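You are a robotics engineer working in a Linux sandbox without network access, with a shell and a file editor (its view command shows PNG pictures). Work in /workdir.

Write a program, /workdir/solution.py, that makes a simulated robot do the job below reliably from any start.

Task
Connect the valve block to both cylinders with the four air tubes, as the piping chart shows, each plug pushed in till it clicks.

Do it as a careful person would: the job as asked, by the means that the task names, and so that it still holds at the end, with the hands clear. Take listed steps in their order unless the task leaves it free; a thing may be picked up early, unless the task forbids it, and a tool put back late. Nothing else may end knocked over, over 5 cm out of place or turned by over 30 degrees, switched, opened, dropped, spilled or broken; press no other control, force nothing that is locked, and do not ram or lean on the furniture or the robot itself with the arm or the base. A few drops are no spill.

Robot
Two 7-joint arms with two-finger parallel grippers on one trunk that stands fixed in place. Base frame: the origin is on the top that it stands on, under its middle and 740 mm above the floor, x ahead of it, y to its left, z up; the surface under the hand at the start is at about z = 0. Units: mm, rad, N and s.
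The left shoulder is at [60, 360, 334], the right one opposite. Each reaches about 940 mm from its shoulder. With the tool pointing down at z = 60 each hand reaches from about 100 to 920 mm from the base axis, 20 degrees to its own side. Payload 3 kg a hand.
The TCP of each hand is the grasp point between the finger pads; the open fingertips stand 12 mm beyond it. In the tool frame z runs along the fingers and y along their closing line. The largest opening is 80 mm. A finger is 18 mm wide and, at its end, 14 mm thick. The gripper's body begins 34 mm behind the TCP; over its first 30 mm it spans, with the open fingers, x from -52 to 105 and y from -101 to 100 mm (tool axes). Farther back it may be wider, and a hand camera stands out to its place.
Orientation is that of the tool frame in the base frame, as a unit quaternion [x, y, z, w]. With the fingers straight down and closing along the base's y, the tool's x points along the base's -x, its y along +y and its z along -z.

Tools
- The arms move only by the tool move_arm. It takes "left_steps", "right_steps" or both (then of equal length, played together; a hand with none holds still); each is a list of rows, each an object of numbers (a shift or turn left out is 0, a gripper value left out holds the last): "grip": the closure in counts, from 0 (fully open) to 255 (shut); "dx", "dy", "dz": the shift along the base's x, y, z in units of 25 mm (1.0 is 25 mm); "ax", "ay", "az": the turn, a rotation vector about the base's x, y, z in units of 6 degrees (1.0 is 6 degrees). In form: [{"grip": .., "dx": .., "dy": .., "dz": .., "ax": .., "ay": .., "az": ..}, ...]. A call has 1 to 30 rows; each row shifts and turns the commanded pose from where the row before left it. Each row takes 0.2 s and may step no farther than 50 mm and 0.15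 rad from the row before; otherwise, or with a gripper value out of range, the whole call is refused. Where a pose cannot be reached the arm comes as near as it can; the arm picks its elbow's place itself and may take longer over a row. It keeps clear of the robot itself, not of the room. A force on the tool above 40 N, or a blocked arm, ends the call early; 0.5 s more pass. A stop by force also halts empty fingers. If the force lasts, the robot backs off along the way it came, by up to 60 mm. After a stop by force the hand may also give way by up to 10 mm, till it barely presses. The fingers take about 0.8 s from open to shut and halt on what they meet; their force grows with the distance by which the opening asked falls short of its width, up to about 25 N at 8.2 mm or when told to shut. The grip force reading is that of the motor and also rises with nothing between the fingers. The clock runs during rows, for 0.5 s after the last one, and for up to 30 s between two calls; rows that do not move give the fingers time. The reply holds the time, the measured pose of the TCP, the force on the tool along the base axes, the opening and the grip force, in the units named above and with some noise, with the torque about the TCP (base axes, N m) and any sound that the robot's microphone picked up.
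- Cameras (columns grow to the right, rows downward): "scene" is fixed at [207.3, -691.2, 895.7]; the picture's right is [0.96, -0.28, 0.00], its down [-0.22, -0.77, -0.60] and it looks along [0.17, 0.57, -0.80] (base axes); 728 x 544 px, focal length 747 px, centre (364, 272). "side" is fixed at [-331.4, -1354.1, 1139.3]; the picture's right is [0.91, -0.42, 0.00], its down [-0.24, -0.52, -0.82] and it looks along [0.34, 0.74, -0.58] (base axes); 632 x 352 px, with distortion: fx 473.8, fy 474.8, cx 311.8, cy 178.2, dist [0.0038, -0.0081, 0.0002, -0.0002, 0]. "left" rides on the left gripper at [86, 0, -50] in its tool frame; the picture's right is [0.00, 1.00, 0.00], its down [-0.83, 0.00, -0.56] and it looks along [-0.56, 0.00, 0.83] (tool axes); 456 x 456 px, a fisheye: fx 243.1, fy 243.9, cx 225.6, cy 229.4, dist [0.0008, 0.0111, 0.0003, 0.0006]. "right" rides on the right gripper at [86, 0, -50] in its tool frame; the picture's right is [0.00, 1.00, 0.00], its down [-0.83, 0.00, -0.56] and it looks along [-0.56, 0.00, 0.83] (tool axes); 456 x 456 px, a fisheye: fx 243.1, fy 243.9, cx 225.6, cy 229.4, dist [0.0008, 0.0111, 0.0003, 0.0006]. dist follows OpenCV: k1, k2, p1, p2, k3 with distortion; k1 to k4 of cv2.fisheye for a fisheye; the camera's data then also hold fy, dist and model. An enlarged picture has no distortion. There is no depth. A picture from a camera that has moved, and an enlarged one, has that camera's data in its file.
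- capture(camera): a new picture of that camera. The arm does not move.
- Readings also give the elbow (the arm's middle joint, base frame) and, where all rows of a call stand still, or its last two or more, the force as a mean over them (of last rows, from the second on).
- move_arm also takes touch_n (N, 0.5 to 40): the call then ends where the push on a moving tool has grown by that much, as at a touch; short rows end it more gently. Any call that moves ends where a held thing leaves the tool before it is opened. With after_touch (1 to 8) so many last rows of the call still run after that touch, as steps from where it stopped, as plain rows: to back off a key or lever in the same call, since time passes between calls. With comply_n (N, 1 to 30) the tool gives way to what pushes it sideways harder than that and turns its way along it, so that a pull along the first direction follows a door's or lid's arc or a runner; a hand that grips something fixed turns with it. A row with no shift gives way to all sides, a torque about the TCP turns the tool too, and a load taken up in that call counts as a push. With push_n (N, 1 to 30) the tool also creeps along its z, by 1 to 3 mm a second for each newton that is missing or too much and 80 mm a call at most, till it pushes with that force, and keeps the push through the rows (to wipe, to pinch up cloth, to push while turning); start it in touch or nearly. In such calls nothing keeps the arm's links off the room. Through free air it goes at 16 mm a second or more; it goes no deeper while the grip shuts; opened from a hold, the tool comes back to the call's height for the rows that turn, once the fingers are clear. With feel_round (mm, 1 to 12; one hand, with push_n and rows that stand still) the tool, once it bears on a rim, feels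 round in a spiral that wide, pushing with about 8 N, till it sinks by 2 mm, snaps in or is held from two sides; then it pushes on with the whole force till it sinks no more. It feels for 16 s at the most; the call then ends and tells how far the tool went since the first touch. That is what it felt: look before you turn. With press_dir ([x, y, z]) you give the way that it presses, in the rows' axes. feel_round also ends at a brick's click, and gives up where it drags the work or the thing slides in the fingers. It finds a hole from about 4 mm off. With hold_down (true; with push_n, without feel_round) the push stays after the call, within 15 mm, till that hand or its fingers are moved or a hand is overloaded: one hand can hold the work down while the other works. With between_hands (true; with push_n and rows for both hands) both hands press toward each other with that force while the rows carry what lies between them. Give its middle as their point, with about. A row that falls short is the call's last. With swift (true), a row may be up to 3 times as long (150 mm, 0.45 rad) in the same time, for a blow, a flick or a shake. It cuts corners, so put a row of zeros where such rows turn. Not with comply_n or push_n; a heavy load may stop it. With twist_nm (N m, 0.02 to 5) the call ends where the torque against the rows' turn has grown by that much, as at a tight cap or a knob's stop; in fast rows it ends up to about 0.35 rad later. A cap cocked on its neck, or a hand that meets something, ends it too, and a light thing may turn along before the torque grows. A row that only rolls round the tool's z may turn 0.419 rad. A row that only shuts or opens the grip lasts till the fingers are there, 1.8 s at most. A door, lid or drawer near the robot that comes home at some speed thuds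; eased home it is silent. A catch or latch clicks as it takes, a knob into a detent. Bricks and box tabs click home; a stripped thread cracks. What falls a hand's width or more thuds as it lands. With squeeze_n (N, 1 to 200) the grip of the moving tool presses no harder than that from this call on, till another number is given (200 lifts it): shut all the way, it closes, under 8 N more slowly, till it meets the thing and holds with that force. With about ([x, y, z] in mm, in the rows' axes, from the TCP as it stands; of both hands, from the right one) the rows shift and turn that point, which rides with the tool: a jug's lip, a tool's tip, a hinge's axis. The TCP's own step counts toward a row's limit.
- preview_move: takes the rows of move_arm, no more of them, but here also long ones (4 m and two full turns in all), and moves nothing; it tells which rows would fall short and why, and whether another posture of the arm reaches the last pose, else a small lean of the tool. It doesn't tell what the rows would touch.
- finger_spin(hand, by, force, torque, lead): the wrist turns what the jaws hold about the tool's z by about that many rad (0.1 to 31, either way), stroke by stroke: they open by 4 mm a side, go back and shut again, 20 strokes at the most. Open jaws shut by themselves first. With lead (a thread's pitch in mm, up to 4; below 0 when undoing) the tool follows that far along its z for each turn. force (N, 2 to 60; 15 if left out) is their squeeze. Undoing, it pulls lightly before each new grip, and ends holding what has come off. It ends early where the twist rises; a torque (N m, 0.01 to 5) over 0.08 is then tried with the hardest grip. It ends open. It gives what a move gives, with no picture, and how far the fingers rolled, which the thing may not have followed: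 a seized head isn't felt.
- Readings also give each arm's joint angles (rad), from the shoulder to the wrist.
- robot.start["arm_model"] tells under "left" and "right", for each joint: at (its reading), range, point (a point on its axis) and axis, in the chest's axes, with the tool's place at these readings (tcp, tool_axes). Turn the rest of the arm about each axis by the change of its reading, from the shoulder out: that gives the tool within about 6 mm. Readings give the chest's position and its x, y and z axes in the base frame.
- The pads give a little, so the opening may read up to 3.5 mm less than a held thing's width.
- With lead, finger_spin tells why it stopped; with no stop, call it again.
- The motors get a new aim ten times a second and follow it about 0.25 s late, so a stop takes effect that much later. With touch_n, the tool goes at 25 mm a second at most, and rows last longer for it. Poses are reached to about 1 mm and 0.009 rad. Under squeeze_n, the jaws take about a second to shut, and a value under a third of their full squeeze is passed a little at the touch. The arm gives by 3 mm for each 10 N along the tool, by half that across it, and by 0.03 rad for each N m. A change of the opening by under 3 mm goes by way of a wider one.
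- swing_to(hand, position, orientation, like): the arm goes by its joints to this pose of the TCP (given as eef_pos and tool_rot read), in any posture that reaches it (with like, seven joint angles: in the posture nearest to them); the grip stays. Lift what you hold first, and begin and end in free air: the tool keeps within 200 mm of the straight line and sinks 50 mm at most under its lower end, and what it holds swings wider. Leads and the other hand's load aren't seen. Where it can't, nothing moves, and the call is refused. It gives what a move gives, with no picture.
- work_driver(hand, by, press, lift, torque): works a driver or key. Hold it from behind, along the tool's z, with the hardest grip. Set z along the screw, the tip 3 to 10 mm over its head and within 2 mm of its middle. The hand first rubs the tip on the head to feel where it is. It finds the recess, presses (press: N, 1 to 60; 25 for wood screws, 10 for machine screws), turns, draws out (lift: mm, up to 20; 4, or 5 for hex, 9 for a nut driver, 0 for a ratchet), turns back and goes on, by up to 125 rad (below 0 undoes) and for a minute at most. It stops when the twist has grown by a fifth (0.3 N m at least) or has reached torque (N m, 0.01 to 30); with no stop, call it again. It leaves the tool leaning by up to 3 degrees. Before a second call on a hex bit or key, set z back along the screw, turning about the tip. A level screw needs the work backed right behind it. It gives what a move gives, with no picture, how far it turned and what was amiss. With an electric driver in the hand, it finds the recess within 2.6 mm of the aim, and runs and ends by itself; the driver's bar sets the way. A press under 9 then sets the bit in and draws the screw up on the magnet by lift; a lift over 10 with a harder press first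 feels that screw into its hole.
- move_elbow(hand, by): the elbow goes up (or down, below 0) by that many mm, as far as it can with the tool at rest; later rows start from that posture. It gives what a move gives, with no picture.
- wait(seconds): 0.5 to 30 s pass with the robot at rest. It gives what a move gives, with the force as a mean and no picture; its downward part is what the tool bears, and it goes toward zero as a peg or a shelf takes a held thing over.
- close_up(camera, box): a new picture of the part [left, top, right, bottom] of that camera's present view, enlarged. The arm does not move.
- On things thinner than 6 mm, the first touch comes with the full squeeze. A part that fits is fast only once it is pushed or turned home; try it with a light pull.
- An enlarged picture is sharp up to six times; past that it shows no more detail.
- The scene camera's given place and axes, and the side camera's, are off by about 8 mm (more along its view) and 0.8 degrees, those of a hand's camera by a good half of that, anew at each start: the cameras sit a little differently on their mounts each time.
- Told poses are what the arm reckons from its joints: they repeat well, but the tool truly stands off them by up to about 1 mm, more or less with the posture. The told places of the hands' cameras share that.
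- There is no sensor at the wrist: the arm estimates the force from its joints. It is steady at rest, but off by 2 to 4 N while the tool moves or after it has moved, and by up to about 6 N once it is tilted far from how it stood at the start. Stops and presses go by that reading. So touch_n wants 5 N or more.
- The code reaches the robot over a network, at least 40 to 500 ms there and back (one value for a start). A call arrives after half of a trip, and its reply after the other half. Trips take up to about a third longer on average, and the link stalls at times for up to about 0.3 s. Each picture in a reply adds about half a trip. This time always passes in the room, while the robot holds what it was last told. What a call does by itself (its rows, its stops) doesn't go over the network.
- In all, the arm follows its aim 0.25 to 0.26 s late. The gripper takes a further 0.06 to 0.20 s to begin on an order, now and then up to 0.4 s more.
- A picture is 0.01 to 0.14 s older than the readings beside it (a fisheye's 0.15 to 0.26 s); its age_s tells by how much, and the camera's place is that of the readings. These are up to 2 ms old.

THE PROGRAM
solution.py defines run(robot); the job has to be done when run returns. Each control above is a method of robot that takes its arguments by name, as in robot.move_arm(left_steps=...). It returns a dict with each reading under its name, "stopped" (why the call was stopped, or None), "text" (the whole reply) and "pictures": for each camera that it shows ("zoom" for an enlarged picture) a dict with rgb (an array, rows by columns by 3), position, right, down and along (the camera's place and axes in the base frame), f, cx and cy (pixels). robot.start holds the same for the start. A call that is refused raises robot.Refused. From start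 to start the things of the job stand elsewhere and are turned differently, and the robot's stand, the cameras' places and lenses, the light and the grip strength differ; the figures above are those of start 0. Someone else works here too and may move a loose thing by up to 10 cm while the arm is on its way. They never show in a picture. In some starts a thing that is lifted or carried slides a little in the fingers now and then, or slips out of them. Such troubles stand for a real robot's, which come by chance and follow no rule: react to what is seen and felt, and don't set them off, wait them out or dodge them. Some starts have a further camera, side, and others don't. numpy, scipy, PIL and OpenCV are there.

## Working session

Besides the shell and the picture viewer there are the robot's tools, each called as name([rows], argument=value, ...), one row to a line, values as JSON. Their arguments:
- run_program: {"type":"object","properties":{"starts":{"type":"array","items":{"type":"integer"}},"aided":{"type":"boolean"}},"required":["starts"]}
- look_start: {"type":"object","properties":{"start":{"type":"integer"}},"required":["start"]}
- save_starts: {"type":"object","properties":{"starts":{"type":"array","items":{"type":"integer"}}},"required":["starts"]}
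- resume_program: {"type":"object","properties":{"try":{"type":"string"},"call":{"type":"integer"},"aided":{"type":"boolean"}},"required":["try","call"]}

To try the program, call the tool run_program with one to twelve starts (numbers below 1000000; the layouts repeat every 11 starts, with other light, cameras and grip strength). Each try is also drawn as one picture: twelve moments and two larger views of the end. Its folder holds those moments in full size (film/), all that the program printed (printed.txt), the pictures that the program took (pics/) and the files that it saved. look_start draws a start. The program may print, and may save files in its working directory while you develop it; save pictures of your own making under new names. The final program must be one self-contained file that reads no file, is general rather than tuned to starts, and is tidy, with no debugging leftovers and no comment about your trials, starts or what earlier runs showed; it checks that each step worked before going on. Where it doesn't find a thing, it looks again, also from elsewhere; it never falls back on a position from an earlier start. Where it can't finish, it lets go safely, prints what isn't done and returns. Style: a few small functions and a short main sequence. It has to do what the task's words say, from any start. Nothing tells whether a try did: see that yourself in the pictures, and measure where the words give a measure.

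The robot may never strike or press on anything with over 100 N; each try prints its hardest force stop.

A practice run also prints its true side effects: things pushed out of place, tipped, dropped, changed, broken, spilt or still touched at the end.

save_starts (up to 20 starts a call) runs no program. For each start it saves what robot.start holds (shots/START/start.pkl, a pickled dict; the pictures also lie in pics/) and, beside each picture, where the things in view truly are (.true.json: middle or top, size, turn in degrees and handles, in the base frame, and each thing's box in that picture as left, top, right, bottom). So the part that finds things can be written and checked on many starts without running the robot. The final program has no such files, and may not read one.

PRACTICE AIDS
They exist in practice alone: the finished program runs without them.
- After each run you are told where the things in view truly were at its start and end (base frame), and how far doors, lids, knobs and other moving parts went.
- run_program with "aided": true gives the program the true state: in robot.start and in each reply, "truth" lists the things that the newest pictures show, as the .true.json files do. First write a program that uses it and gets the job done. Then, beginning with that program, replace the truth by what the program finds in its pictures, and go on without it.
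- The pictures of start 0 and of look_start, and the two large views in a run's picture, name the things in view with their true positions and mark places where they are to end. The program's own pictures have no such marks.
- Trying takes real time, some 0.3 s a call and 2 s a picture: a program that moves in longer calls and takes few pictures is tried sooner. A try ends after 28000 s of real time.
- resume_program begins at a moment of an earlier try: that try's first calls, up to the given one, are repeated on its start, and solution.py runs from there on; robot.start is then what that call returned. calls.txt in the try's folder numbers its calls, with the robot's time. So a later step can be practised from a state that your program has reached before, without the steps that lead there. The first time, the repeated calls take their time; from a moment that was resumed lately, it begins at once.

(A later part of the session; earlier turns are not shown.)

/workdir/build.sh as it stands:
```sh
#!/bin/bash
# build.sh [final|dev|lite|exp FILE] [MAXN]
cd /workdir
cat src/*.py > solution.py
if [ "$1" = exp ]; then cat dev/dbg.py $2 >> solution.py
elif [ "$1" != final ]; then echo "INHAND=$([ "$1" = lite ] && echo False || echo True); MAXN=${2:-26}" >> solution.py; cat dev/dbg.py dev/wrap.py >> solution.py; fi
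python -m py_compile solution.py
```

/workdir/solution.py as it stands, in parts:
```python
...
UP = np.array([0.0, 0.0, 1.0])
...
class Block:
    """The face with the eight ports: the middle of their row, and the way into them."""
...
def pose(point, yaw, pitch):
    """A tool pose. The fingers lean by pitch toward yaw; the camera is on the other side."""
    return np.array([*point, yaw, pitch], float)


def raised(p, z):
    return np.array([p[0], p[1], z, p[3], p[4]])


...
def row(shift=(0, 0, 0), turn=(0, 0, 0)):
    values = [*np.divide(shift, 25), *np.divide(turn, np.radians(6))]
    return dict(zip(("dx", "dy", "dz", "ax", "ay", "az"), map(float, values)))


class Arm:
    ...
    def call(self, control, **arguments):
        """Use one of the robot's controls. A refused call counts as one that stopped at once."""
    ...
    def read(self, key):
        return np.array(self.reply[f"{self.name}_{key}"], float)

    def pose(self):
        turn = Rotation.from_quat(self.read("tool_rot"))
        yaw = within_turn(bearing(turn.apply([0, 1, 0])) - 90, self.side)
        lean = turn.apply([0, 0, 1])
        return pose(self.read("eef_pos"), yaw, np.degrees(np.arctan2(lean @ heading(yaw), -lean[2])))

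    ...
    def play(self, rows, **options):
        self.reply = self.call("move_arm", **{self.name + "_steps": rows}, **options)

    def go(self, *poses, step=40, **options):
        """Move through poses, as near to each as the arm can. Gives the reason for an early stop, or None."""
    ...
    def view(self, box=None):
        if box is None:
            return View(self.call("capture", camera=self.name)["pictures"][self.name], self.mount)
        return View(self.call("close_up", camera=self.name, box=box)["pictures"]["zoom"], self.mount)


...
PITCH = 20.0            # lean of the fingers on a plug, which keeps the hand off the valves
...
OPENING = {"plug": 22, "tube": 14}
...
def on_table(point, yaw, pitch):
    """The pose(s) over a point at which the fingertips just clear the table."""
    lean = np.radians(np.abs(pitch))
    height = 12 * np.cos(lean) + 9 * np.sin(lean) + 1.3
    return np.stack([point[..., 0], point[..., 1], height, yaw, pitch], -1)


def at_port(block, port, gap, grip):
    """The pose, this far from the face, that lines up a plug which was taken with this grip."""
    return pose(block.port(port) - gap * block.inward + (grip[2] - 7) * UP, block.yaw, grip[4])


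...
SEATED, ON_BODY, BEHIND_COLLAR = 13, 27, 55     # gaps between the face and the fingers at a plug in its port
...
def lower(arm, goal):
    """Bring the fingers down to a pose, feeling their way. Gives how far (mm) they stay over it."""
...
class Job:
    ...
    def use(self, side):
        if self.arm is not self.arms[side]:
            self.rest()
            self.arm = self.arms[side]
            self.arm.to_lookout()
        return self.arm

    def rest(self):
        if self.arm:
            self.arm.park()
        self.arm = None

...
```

```bash
cd /workdir && sed -n 1,26p solution.py; sed -n 78,100p solution.py; sed -n 396,535p solution.py; sed -n 965,1000p solution.py; sed -n 1055,1286p solution.py; python -c "print(60000%11)"
```

```text
"""Connect the valve block to both cylinders with the four air tubes."""
import functools
import heapq
import itertools
import re
from collections import namedtuple

import cv2
import numpy as np
from scipy.ndimage import map_coordinates
from scipy.optimize import least_squares
from scipy.spatial.distance import cdist
from scipy.spatial.transform import Rotation

# The piping chart, in an order in which each tube's free plug comes to lie clear of the loops before it.
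CHART = [("black", "STOPPER IN", "1B"), ("blue", "STOPPER OUT", "1A"),
         ("black", "2B", "CLAMP IN"), ("blue", "2A", "CLAMP OUT")]
PARTNER = {a: b for _, *pair in CHART for a, b in (pair, pair[::-1])}
COLOUR = {port: colour for colour, *pair in CHART for port in pair}
# Each port's place along the block's face (mm, to the left).
PORTS = {"CLAMP IN": 196, "CLAMP OUT": 124, "1A": 60, "1B": 20, "2A": -20, "2B": -60,
         "STOPPER OUT": -124, "STOPPER IN": -196}
PORT_HEIGHT = 45.0
UP = np.array([0.0, 0.0, 1.0])




class Block:
    """The face with the eight ports: the middle of their row, and the way into them."""

    def __init__(self, pose):
        self.pose = np.array(pose, float)       # x, y and yaw
        self.middle, self.yaw = np.r_[self.pose[:2], PORT_HEIGHT], self.pose[-1]
        self.inward, self.left = heading(self.yaw), heading(self.yaw + 90)

    def port(self, name):
        return self.middle + PORTS[name] * self.left

    def collar(self, name):
        """Where the collar of a plug that is home in this port ends."""
        return self.port(name) - 33 * self.inward

    def local(self, points):
        """Depth behind the face, place along it and height over the table."""
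        d = points - self.middle
        return np.stack([d @ self.inward, d @ self.left, points[..., 2]], -1)


class Arm:
    def __init__(self, robot, side):
        self.robot, self.side, self.name = robot, side, "left" if side > 0 else "right"
        self.reply, self.sounds = robot.start, ""
        self.mount, self.block = np.zeros(6), None
        self.missed_a_port = False

    def call(self, control, **arguments):
        """Use one of the robot's controls. A refused call counts as one that stopped at once."""
        try:
            reply = getattr(self.robot, control)(**arguments)
        except self.robot.Refused:
            return {**self.reply, "stopped": "refused", "text": ""}
        self.sounds += str(reply.get("heard") or "")
        return reply

    def heard(self, sound):
        """Whether this sound has come since it was last asked for."""
        came, self.sounds = sound in self.sounds, self.sounds.replace(sound, "")
        return came

    def read(self, key):
        return np.array(self.reply[f"{self.name}_{key}"], float)

    def pose(self):
        turn = Rotation.from_quat(self.read("tool_rot"))
        yaw = within_turn(bearing(turn.apply([0, 1, 0])) - 90, self.side)
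        lean = turn.apply([0, 0, 1])
        return pose(self.read("eef_pos"), yaw, np.degrees(np.arctan2(lean @ heading(yaw), -lean[2])))

    def legs(self, poses, step, turn_step):
        """For each of these poses, the rows that lead to it from the one before."""
        at, legs = self.pose(), []
        askew = (attitude(at).inv() * Rotation.from_quat(self.read("tool_rot"))).as_rotvec()
        for goal in poses:
            d = goal - at
            angle = np.linalg.norm(d[3:]) + np.degrees(np.linalg.norm(askew))
            n = int(max(np.linalg.norm(d[:3]) / step, angle / turn_step)) + 1
            turns = [attitude(at + share * d) * Rotation.from_rotvec((1 - share) * askew)
                     for share in np.linspace(0, 1, n + 1)]
            legs.append([row(d[:3] / n, (b * a.inv()).as_rotvec()) for a, b in zip(turns, turns[1:])])
            at, askew = goal, np.zeros(3)
        return legs

    def play(self, rows, **options):
        self.reply = self.call("move_arm", **{self.name + "_steps": rows}, **options)

    def go(self, *poses, step=40, **options):
        """Move through poses, as near to each as the arm can. Gives the reason for an early stop, or None."""
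        legs = self.legs(poses, step, min(8, 2 + step / 5))
        rows = sum(legs, []) + [row()]
        for played in range(0, len(rows), 30):
            self.play(rows[played:played + 30], **options)
            short = re.search(r"out of reach.*?row (\d+)", self.reply["text"])
            if self.reply["stopped"]:
                return self.reply["stopped"]
            if short:
                later = poses[np.searchsorted(np.cumsum([*map(len, legs)]), played + int(short[1])) + 1:]
                return self.go(*later, step=step, **options) if later else None
        return None

    def grip(self, opening):
        self.play([{"grip": int(round(255 * (1 - opening / 80)))}])
        return float(self.read("opening"))

    def can_reach(self, *poses):
        choices = (sum(self.legs(poses, step, step / 3), []) for step in (60, 90, 135, 200, 2000))
        rows = next(rows for rows in choices if len(rows) <= 30)
        return "every row is in reach" in self.call("preview_move", **{self.name + "_steps": rows})["text"]

    def drop_elbow(self):
        self.reply = self.call("move_elbow", hand=self.name, by=-60)

    def take_posture(self, p, joints):
        """Swing to a pose, in a posture like these joint angles. Gives whether the arm met something."""
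        self.reply = self.call("swing_to", hand=self.name, position=p[:3].tolist(),
                               orientation=attitude(p).as_quat().tolist(), like=joints)
        return self.reply["stopped"] not in (None, "refused")

    def to_lookout(self):
        """Go to where the camera sees the whole table."""
        self.go(LOOK)
        self.take_posture(LOOK, OVER_THE_MIDDLE)

    def park(self):
        self.go(raised(self.pose(), 450), pose([380, 380 * self.side, 600], 0, 0))

    def view(self, box=None):
        if box is None:
            return View(self.call("capture", camera=self.name)["pictures"][self.name], self.mount)
        return View(self.call("close_up", camera=self.name, box=box)["pictures"]["zoom"], self.mount)


# ---------------------------------------------------------------- holds and ways

PITCH = 20.0            # lean of the fingers on a plug, which keeps the hand off the valves
ON_PLUG = 11.5          # how far ahead of the collar's end a plug is gripped
OPENING = {"plug": 22, "tube": 14}
NEVER = 50.0            # the cost of what can't be done; a move costs about 1
HAND = np.array([(x, y, z) for y in np.linspace(-102, 102, 13)
                 for x, z in ((-20, -34), (20, -34), (-30, -60), (30, -60))]
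                + [(x, y * side, z) for side in (-1, 1) for x, y, z in
                   ((-52, 16, -42), (-31, 16, -42), (72, 12, -44), (105, 12, -44), (105, 12, -80),
                    (-12, 30, -22), (12, 30, -22), (-9, 16, 12), (9, 16, 12))])
# The holds that every tube offers: a row for each end, by kind, steps from that end, and pitch.
KIND, STEPS, LEAN = (np.array([column, column]) for column in zip(
    ("plug", 0, PITCH), ("plug", 0, 0),
    *[("tube", i, pitch) for i in range(2, LAST // 2, 2) for pitch in (PITCH, 0)],
    *[(kind, i, -38) for i in (-4, -2, 1, 3, 5, 8, 11, 14) for kind in ("rake", "shove")]))
# The shut fingers rake a tube away from the block, or shove it toward the block.
SLIDING, RAKING = LEAN < 0, KIND == "rake"
AT = np.clip([STEPS[0], LAST - STEPS[1]], 0, LAST)
OVERHANG = STEPS * TUBE_LENGTH / LAST


def on_table(point, yaw, pitch):
    """The pose(s) over a point at which the fingertips just clear the table."""
    lean = np.radians(np.abs(pitch))
    height = 12 * np.cos(lean) + 9 * np.sin(lean) + 1.3
    return np.stack([point[..., 0], point[..., 1], height, yaw, pitch], -1)


def at_port(block, port, gap, grip):
    """The pose, this far from the face, that lines up a plug which was taken with this grip."""
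    return pose(block.port(port) - gap * block.inward + (grip[2] - 7) * UP, block.yaw, grip[4])


def arm_for(poses):
    """The left arm (1) works with the fingers turned to the right, and the right arm (-1) to the left."""
    return np.where(poses[..., 3] < 0, 1, -1)


def hand_points(poses, points):
    ahead, lean = heading(poses[..., 3]), np.radians(poses[..., 4:])
    axes = [-np.cos(lean) * ahead - np.sin(lean) * UP, heading(poses[..., 3] + 90),
            np.sin(lean) * ahead - np.cos(lean) * UP]
    return poses[..., None, :3] + np.asarray(points, float) @ np.stack(axes, -2)


def reach_margin(poses):
AIM = [128, 72, 328, 272]


def stand_back(arm):
    """Lift the hand clear and go to the lookout. If a joint is at its end, unwind the arm first."""
    here = arm.pose()
    arm.go(*[raised(p, max(p[2], here[2])) for p in way_to(here)[::-1]])
    if arm.pose()[2] < 180:
        unwound = pose([210, 0, arm.pose()[2]], -60 * arm.side, PITCH)
        arm.go(unwound, raised(unwound, 200), step=25)
    arm.to_lookout()


def locate_block(arm):
    """Find the ports, and with them how this arm's camera sits. Gives whether that worked."""
    for aside in (0, -60, 60):
        arm.go(LOOK + [0, aside, 0, 0, 0])
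        views = [arm.view()]
        block = find_block(views[0])
        if block:
            x, y = min(block.middle[0] - 75, 300), block.middle[1] / 2
            for place in ([x - 20, y, 190, 0, 0], [x, y + 70, 130, -35, 0],
                          [x, y, 110, 0, PITCH], [x, y - 70, 130, 35, 0]):
                arm.go(np.array(place))
                views.append(arm.view())
            stand_back(arm)
            fit = calibrate([view.picture for view in views], block)
            if fit:
                arm.block, arm.mount = fit
                return True
    return False


def stacked(table, pile, foreseen):
    """The pile in the order that was foreseen, put right where one colour is seen to cover the other."""
    def place_before(pair):


def holding(arm, kind):
    return WIDTHS[kind][0] < arm.read("opening") < WIDTHS[kind][1]


def lower(arm, goal):
    """Bring the fingers down to a pose, feeling their way. Gives how far (mm) they stay over it."""
    if arm.pose()[2] > goal[2] + 30:
        arm.go(raised(goal, goal[2] + 25), step=25)
    for step in (3, 2):
        stopped = arm.go(goal, step=step, touch_n=8)
        if arm.pose()[2] < goal[2] + 2:
            break
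        if "blocked" in str(stopped):
            arm.drop_elbow()
    return arm.pose()[2] - goal[2]


def approach(arm, grip):
    """Go over a grip, in a posture that suits it. Gives whether nothing was in the way.

    The swing into the posture can be wide, so it is made high over the block and only trimmed lower down.
    """
    across, way = -arm.side * grip[1], way_to(grip)
    if 30 < across < 90:
        return not arm.go(*way)
    posture = REACHING_ACROSS if across > 30 else FOLDED_BACK
    return not any(arm.go(*poses) or arm.take_posture(poses[-1], posture)
                   for poses in ([raised(way[0], 250)], way))


def take(arm, move):
    """Grip a tube. Gives the pose at which the fingers have it, or None."""
    if not approach(arm, move.grip):
        return None
    arm.grip(OPENING[move.kind])
    grip = aim(arm, move)
    if grip is not None and lower(arm, grip) < 2.5:
        arm.grip(0)
        if holding(arm, move.kind):
            return arm.pose()
        arm.grip(OPENING[move.kind])
    return None


def carry(arm, kind, way):
    """Go along a way, up to its last pose but one. Gives whether the fingers still have the tube."""
    return not arm.go(*way[:-1], step=18) and holding(arm, kind)


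def lay_down(arm, kind, place):
    """Let go at a place on the table or, if the arm doesn't get down there, farther out."""
    down = any(lower(arm, place + [ahead, 0, 0, 0, 0]) < 15 for ahead in (0, 40, 80))
    arm.grip(OPENING[kind] + 2)
    return down


def put_back(arm, kind, way):
    """Go back along a way, as far as the fingers have come, and let go where it began."""
    here = np.linalg.norm(np.array(way)[1:, :3] - arm.pose()[:3], axis=1).argmin() + 1
    if arm.read("opening") > WIDTHS["tube"][0]:
        arm.go(*way[here:0:-1], step=18)
        lay_down(arm, kind, way[0] + [0, 0, 3, 0, 0])


def slide(arm, move):
    """Rake or shove a tube over the table with the shut fingers. Gives whether they got down to it."""
    if arm.go(*way_to(move.grip)):
        return False
    arm.grip(0)
    down = lower(arm, move.grip) < 6
    if down and arm.go(move.goal, step=5, touch_n=12):
        arm.go(move.goal + [0, 0, 1, 0, 0], step=5, touch_n=12)
    return down


def press_anew(arm, port, grip, gap):
    """Grip what sticks out of a port at this gap from the face and push. Gives whether it was there."""
    arm.grip(OPENING["plug"])
    arm.go(at_port(arm.block, port, gap, grip), step=5, touch_n=10)
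    there = arm.grip(0) > WIDTHS["tube"][0]
    if there:
        arm.go(at_port(arm.block, port, max(gap - 22, SEATED), grip), step=2, touch_n=24)
    return there


def push_home(arm, port, grip):
    """Push the held plug into its port. Gives whether it clicked.

    If it meets the rim, the hand feels for the hole; after a miss, a lighter touch counts as the rim.
    As the plug can slide in the fingers, the last push is from behind its collar.
    """
    def entered():
        return "snap" in arm.sounds or arm.block.local(arm.pose()[:3])[0] > -ON_BODY

    arm.heard("snap")
    arm.go(at_port(arm.block, port, 48, grip), step=5)
    arm.go(at_port(arm.block, port, SEATED, grip), step=2, touch_n=8 if arm.missed_a_port else 24)
    if not entered():
        arm.play([row()] * 3, push_n=22, feel_round=6, press_dir=arm.block.inward.tolist())
    for _ in range(2 if entered() else 0):
        press_anew(arm, port, grip, BEHIND_COLLAR)
        if "snap" in arm.sounds or not press_anew(arm, port, grip, ON_BODY):
            break
    arm.missed_a_port |= "snap" not in arm.sounds
    return arm.heard("snap")


def leave_port(arm):
    arm.grip(OPENING["plug"] + 2)
    arm.go(arm.pose() - [*14 * arm.block.inward, 0, 0], step=5)


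def plug_in(arm, move, grip):
    """Bring the held plug down before its port and push it in. Gives whether it clicked."""
    clicked = lower(arm, move.way[-1]) < 15 and holding(arm, "plug") and push_home(arm, move.port, grip)
    if clicked:
        leave_port(arm)
    else:
        arm.go(move.way[-1], step=5, touch_n=20)
        arm.heard("pop")
    return clicked


def perform(arm, move):
    """Make a move. Gives whether it went as meant."""
    if move.kind not in OPENING:
        return slide(arm, move)
    grip = take(arm, move)
    if grip is None:
        return False
    if carry(arm, move.kind, move.way):
        if not move.port:
            return lay_down(arm, move.kind, move.way[-1])
        if plug_in(arm, move, grip):
            return True
    put_back(arm, move.kind, [grip] + move.way)
    return False


def press_again(arm, port):
    """Press the plug in a port once more."""
    grip = on_table(0 * UP, 0, PITCH * (arm.side * arm.block.port(port)[1] > -315))
    seat = at_port(arm.block, port, ON_BODY, grip)
    arm.go(raised(seat, 130))
    arm.grip(OPENING["plug"])
    if lower(arm, seat) < 2.5:
        if press_anew(arm, port, grip, ON_BODY):
            press_anew(arm, port, grip, BEHIND_COLLAR)
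        leave_port(arm)
    arm.go(raised(arm.pose(), 130))


# ---------------------------------------------------------------- the job

class Job:
    def __init__(self, robot):
        self.arms = {side: Arm(robot, side) for side in (1, -1)}
        self.arm = None         # the one at work; the other is parked
        self.clicked = set()    # the ports in which a plug was heard to click
        self.filled = set()     # those of them in which it was seen at the last look
        self.foreseen = ()      # the pile as the last move should have left it
        self.setbacks = []      # (pose, cost) of holds that were out of reach or have been tried

    def use(self, side):
        if self.arm is not self.arms[side]:
            self.rest()
            self.arm = self.arms[side]
            self.arm.to_lookout()
        return self.arm

    def rest(self):
        if self.arm:
            self.arm.park()
        self.arm = None

    def get_ready(self):
        for arm in self.arms.values():
            arm.park()
        return all(locate_block(self.use(side)) for side in (-1, 1))

    def choose(self, table, pile):
        """The best move whose whole way an arm can go, with that arm at hand, or None."""
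        for _ in range(10):
            planner = Planner(table, self.arm.block, self.setbacks)
            step = planner.search(pile)
            if not step:
                break
            move = planner.move(pile, step)
            arm, approach = self.use(arm_for(move.grip).item()), way_to(move.grip) + [move.grip]
            if arm.can_reach(*approach, *move.way):
                self.foreseen = step.pile
                return move
            if arm.can_reach(*approach):
                self.setbacks += [(move.grip, 0.7), (move.goal, 2)]
            else:
                self.setbacks.append((move.grip, NEVER))
        return None

    def next_move(self):
        """Look, if need be from elsewhere too, and give the move to make. None when done or at a loss."""
        for aside, last_resort in ((0, False), (70, False), (-70, False), (1, True)):
            table, self.filled, pile = survey(self.arm, self.clicked, self.foreseen, aside)
            if self.filled == set(PORTS):
                break
            if last_resort:
                self.setbacks.clear()
            move = (len(pile) == len(CHART) or last_resort) and self.choose(table, pile)
            if move:
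                return move
        return None

    def secure_plugs(self):
        """After the sound of a plug coming loose, press them all in again."""
        if any([arm.heard("pop") for arm in self.arms.values()]):
            for port in sorted(self.clicked, key=PORTS.get):
                press_again(self.use(1 if self.arm.block.port(port)[1] < 0 else -1), port)
            stand_back(self.arm)

    def connect(self):
        """Look, make the best move, and so on till all the ports are filled."""
        for move in itertools.islice(iter(self.next_move, None), 70):
            done = perform(self.arm, move)
            self.setbacks.append((move.grip, 0.7 if done else 1.5))
            if done and move.port:
                self.clicked.add(move.port)
            stand_back(self.arm)
            self.secure_plugs()


def run(robot):
6
```

```bash
cd /workdir && cat > dev/x_pull1a.py <<'EOF'
def run(robot):
    np.set_printoptions(precision=1,suppress=True)
    job=Job(robot)
    for a in job.arms.values(): a.block=Block([325,-140,45,0])
    port="1A"
    arm=job.use(1)
    grip=on_table(0*UP,0,PITCH); seat=at_port(arm.block,port,ON_BODY,grip)
    arm.go(raised(seat,130)); arm.view(); arm.grip(OPENING["plug"])
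    print(port,'lower',lower(arm,seat),'op',arm.grip(0),arm.pose(),'sounds',repr(arm.sounds))
    f0=np.array(arm.call('wait',seconds=0.5)[arm.name+'_ft_force'])
    for k in range(10):
        arm.play([row(-0.6*arm.block.inward),row(),row(),row()])
        f=arm.read('ft_force')-f0; print('   pull',arm.pose()[:3],f,repr(arm.sounds))
        if abs(f[0])>8: break
    arm.grip(OPENING["plug"]+2); arm.go(raised(arm.pose(),130)); arm.view()
    job.rest()
EOF
./build.sh exp dev/x_pull1a.py && tail -20 solution.py
```

```text
                cv2.polylines(im,[px(np.array([r-9*n,r+9*n,r+9*n+32*u,r+48*u,r-9*n+32*u]))],True,cols[k%4],1)
                cv2.putText(im,'%.2f'%e.score,tuple(int(a) for a in px(r)+[0,-12]),0,0.4,cols[k%4],1)
    for poly in extra: cv2.polylines(im,[px(np.array(poly))],False,(255,255,255),1)
    return im
def run(robot):
    np.set_printoptions(precision=1,suppress=True)
    job=Job(robot)
    for a in job.arms.values(): a.block=Block([325,-140,45,0])
    port="1A"
    arm=job.use(1)
    grip=on_table(0*UP,0,PITCH); seat=at_port(arm.block,port,ON_BODY,grip)
    arm.go(raised(seat,130)); arm.view(); arm.grip(OPENING["plug"])
    print(port,'lower',lower(arm,seat),'op',arm.grip(0),arm.pose(),'sounds',repr(arm.sounds))
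    f0=np.array(arm.call('wait',seconds=0.5)[arm.name+'_ft_force'])
    for k in range(10):
        arm.play([row(-0.6*arm.block.inward),row(),row(),row()])
        f=arm.read('ft_force')-f0; print('   pull',arm.pose()[:3],f,repr(arm.sounds))
        if abs(f[0])>8: break
    arm.grip(OPENING["plug"]+2); arm.go(raised(arm.pose(),130)); arm.view()
    job.rest()
```

resume_program(try="044_start60000", call=429)

```text
start 60000: the program ran to its end; ended at 1061 s after 21 calls; force stops 0; side effects: none; picture: runs/045_start60000/film.png
truly, at the start (base frame, mm): blue air tube middle [182.0, -218.0, 4.0]; blue tube plug middle [156.0, -13.0, 7.0], turned -80.0 degrees; blue tube plug middle [200.0, -424.0, 7.0], turned -63.0 degrees; black air tube middle [120.0, -51.0, 4.0]; black tube plug middle [84.0, 152.0, 7.0], turned -77.0 degrees; black tube plug middle [148.0, -257.0, 7.0], turned -60.0 degrees; blue air tube middle [174.0, -29.0, 4.0]; blue tube plug middle [127.0, 173.0, 7.0], turned -74.0 degrees; blue tube plug middle [213.0, -232.0, 7.0], turned -57.0 degrees; black air tube middle [259.0, -172.0, 4.0]; black tube plug middle [274.0, 34.0, 7.0], turned -92.0 degrees; black tube plug middle [236.0, -378.0, 7.0], turned -74.0 degrees; piping chart middle [544.0, -100.0, 133.0], turned -90.0 degrees; leaflet middle [529.0, -545.0, 133.0], turned -90.0 degrees; filter bowl middle [200.0, -550.0, 111.0], turned -90.0 degrees; baffle nut middle [200.0, -550.0, 106.0], turned -90.0 degrees
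truly, at the end (base frame, mm): blue air tube middle [210.0, -89.0, 40.0]; blue tube plug middle [317.0, -16.0, 45.0], turned -90.0 degrees; blue tube plug middle [317.0, -160.0, 45.0], turned -90.0 degrees; black air tube middle [227.0, -72.0, 39.0]; black tube plug middle [317.0, 56.0, 45.0], turned -112.0 degrees; black tube plug middle [317.0, -200.0, 45.0], turned 72.0 degrees; blue air tube middle [213.0, -166.0, 36.0]; blue tube plug middle [315.0, -80.0, 45.0], turned -89.0 degrees; blue tube plug middle [317.0, -264.0, 45.0], turned -91.0 degrees; black air tube middle [219.0, -228.0, 33.0]; black tube plug middle [317.0, -120.0, 45.0], turned 91.0 degrees; black tube plug middle [317.0, -336.0, 45.0], turned -29.0 degrees
1A lower 0.445507260638081 op 14.2 [298.  -79.8  54.   -0.1  20. ] sounds ''
   pull [298.  -79.9  54. ] [1.7 1.6 0.5] ''
   pull [297.9 -79.7  54. ] [3.7 0.5 0. ] ''
   pull [297.9 -79.8  54. ] [5.8 1.6 0. ] ''
   pull [297.9 -79.8  54. ] [ 5.8  1.3 -0.1] ''
   pull [296.7 -79.7  54.3] [6.1 1.5 1.2] ''
   pull [296.7 -79.7  54.3] [6.1 1.4 1. ] ''
   pull [296.7 -79.7  54.3] [6.  1.4 1.4] ''
   pull [296.5 -79.5  54.5] [8.4 1.  0.3] ''
```

```bash
cd /workdir && cp dev/final_v4.py solution.py && md5sum solution.py dev/final_v4.py runs/044_start60000/solution.py runs/044_start60017/solution.py && python -m py_compile solution.py && tail -8 solution.py
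```

```text
00f14f694101e69b87fcafad4a77721b  solution.py
00f14f694101e69b87fcafad4a77721b  dev/final_v4.py
00f14f694101e69b87fcafad4a77721b  runs/044_start60000/solution.py
00f14f694101e69b87fcafad4a77721b  runs/044_start60017/solution.py

def run(robot):
    job = Job(robot)
    if job.get_ready():
        job.connect()
    job.rest()
    missing = [port for port in PORTS if port not in job.filled]
    print("Not done: no plug in " + ", ".join(missing) if missing else "All four tubes are connected.")
```

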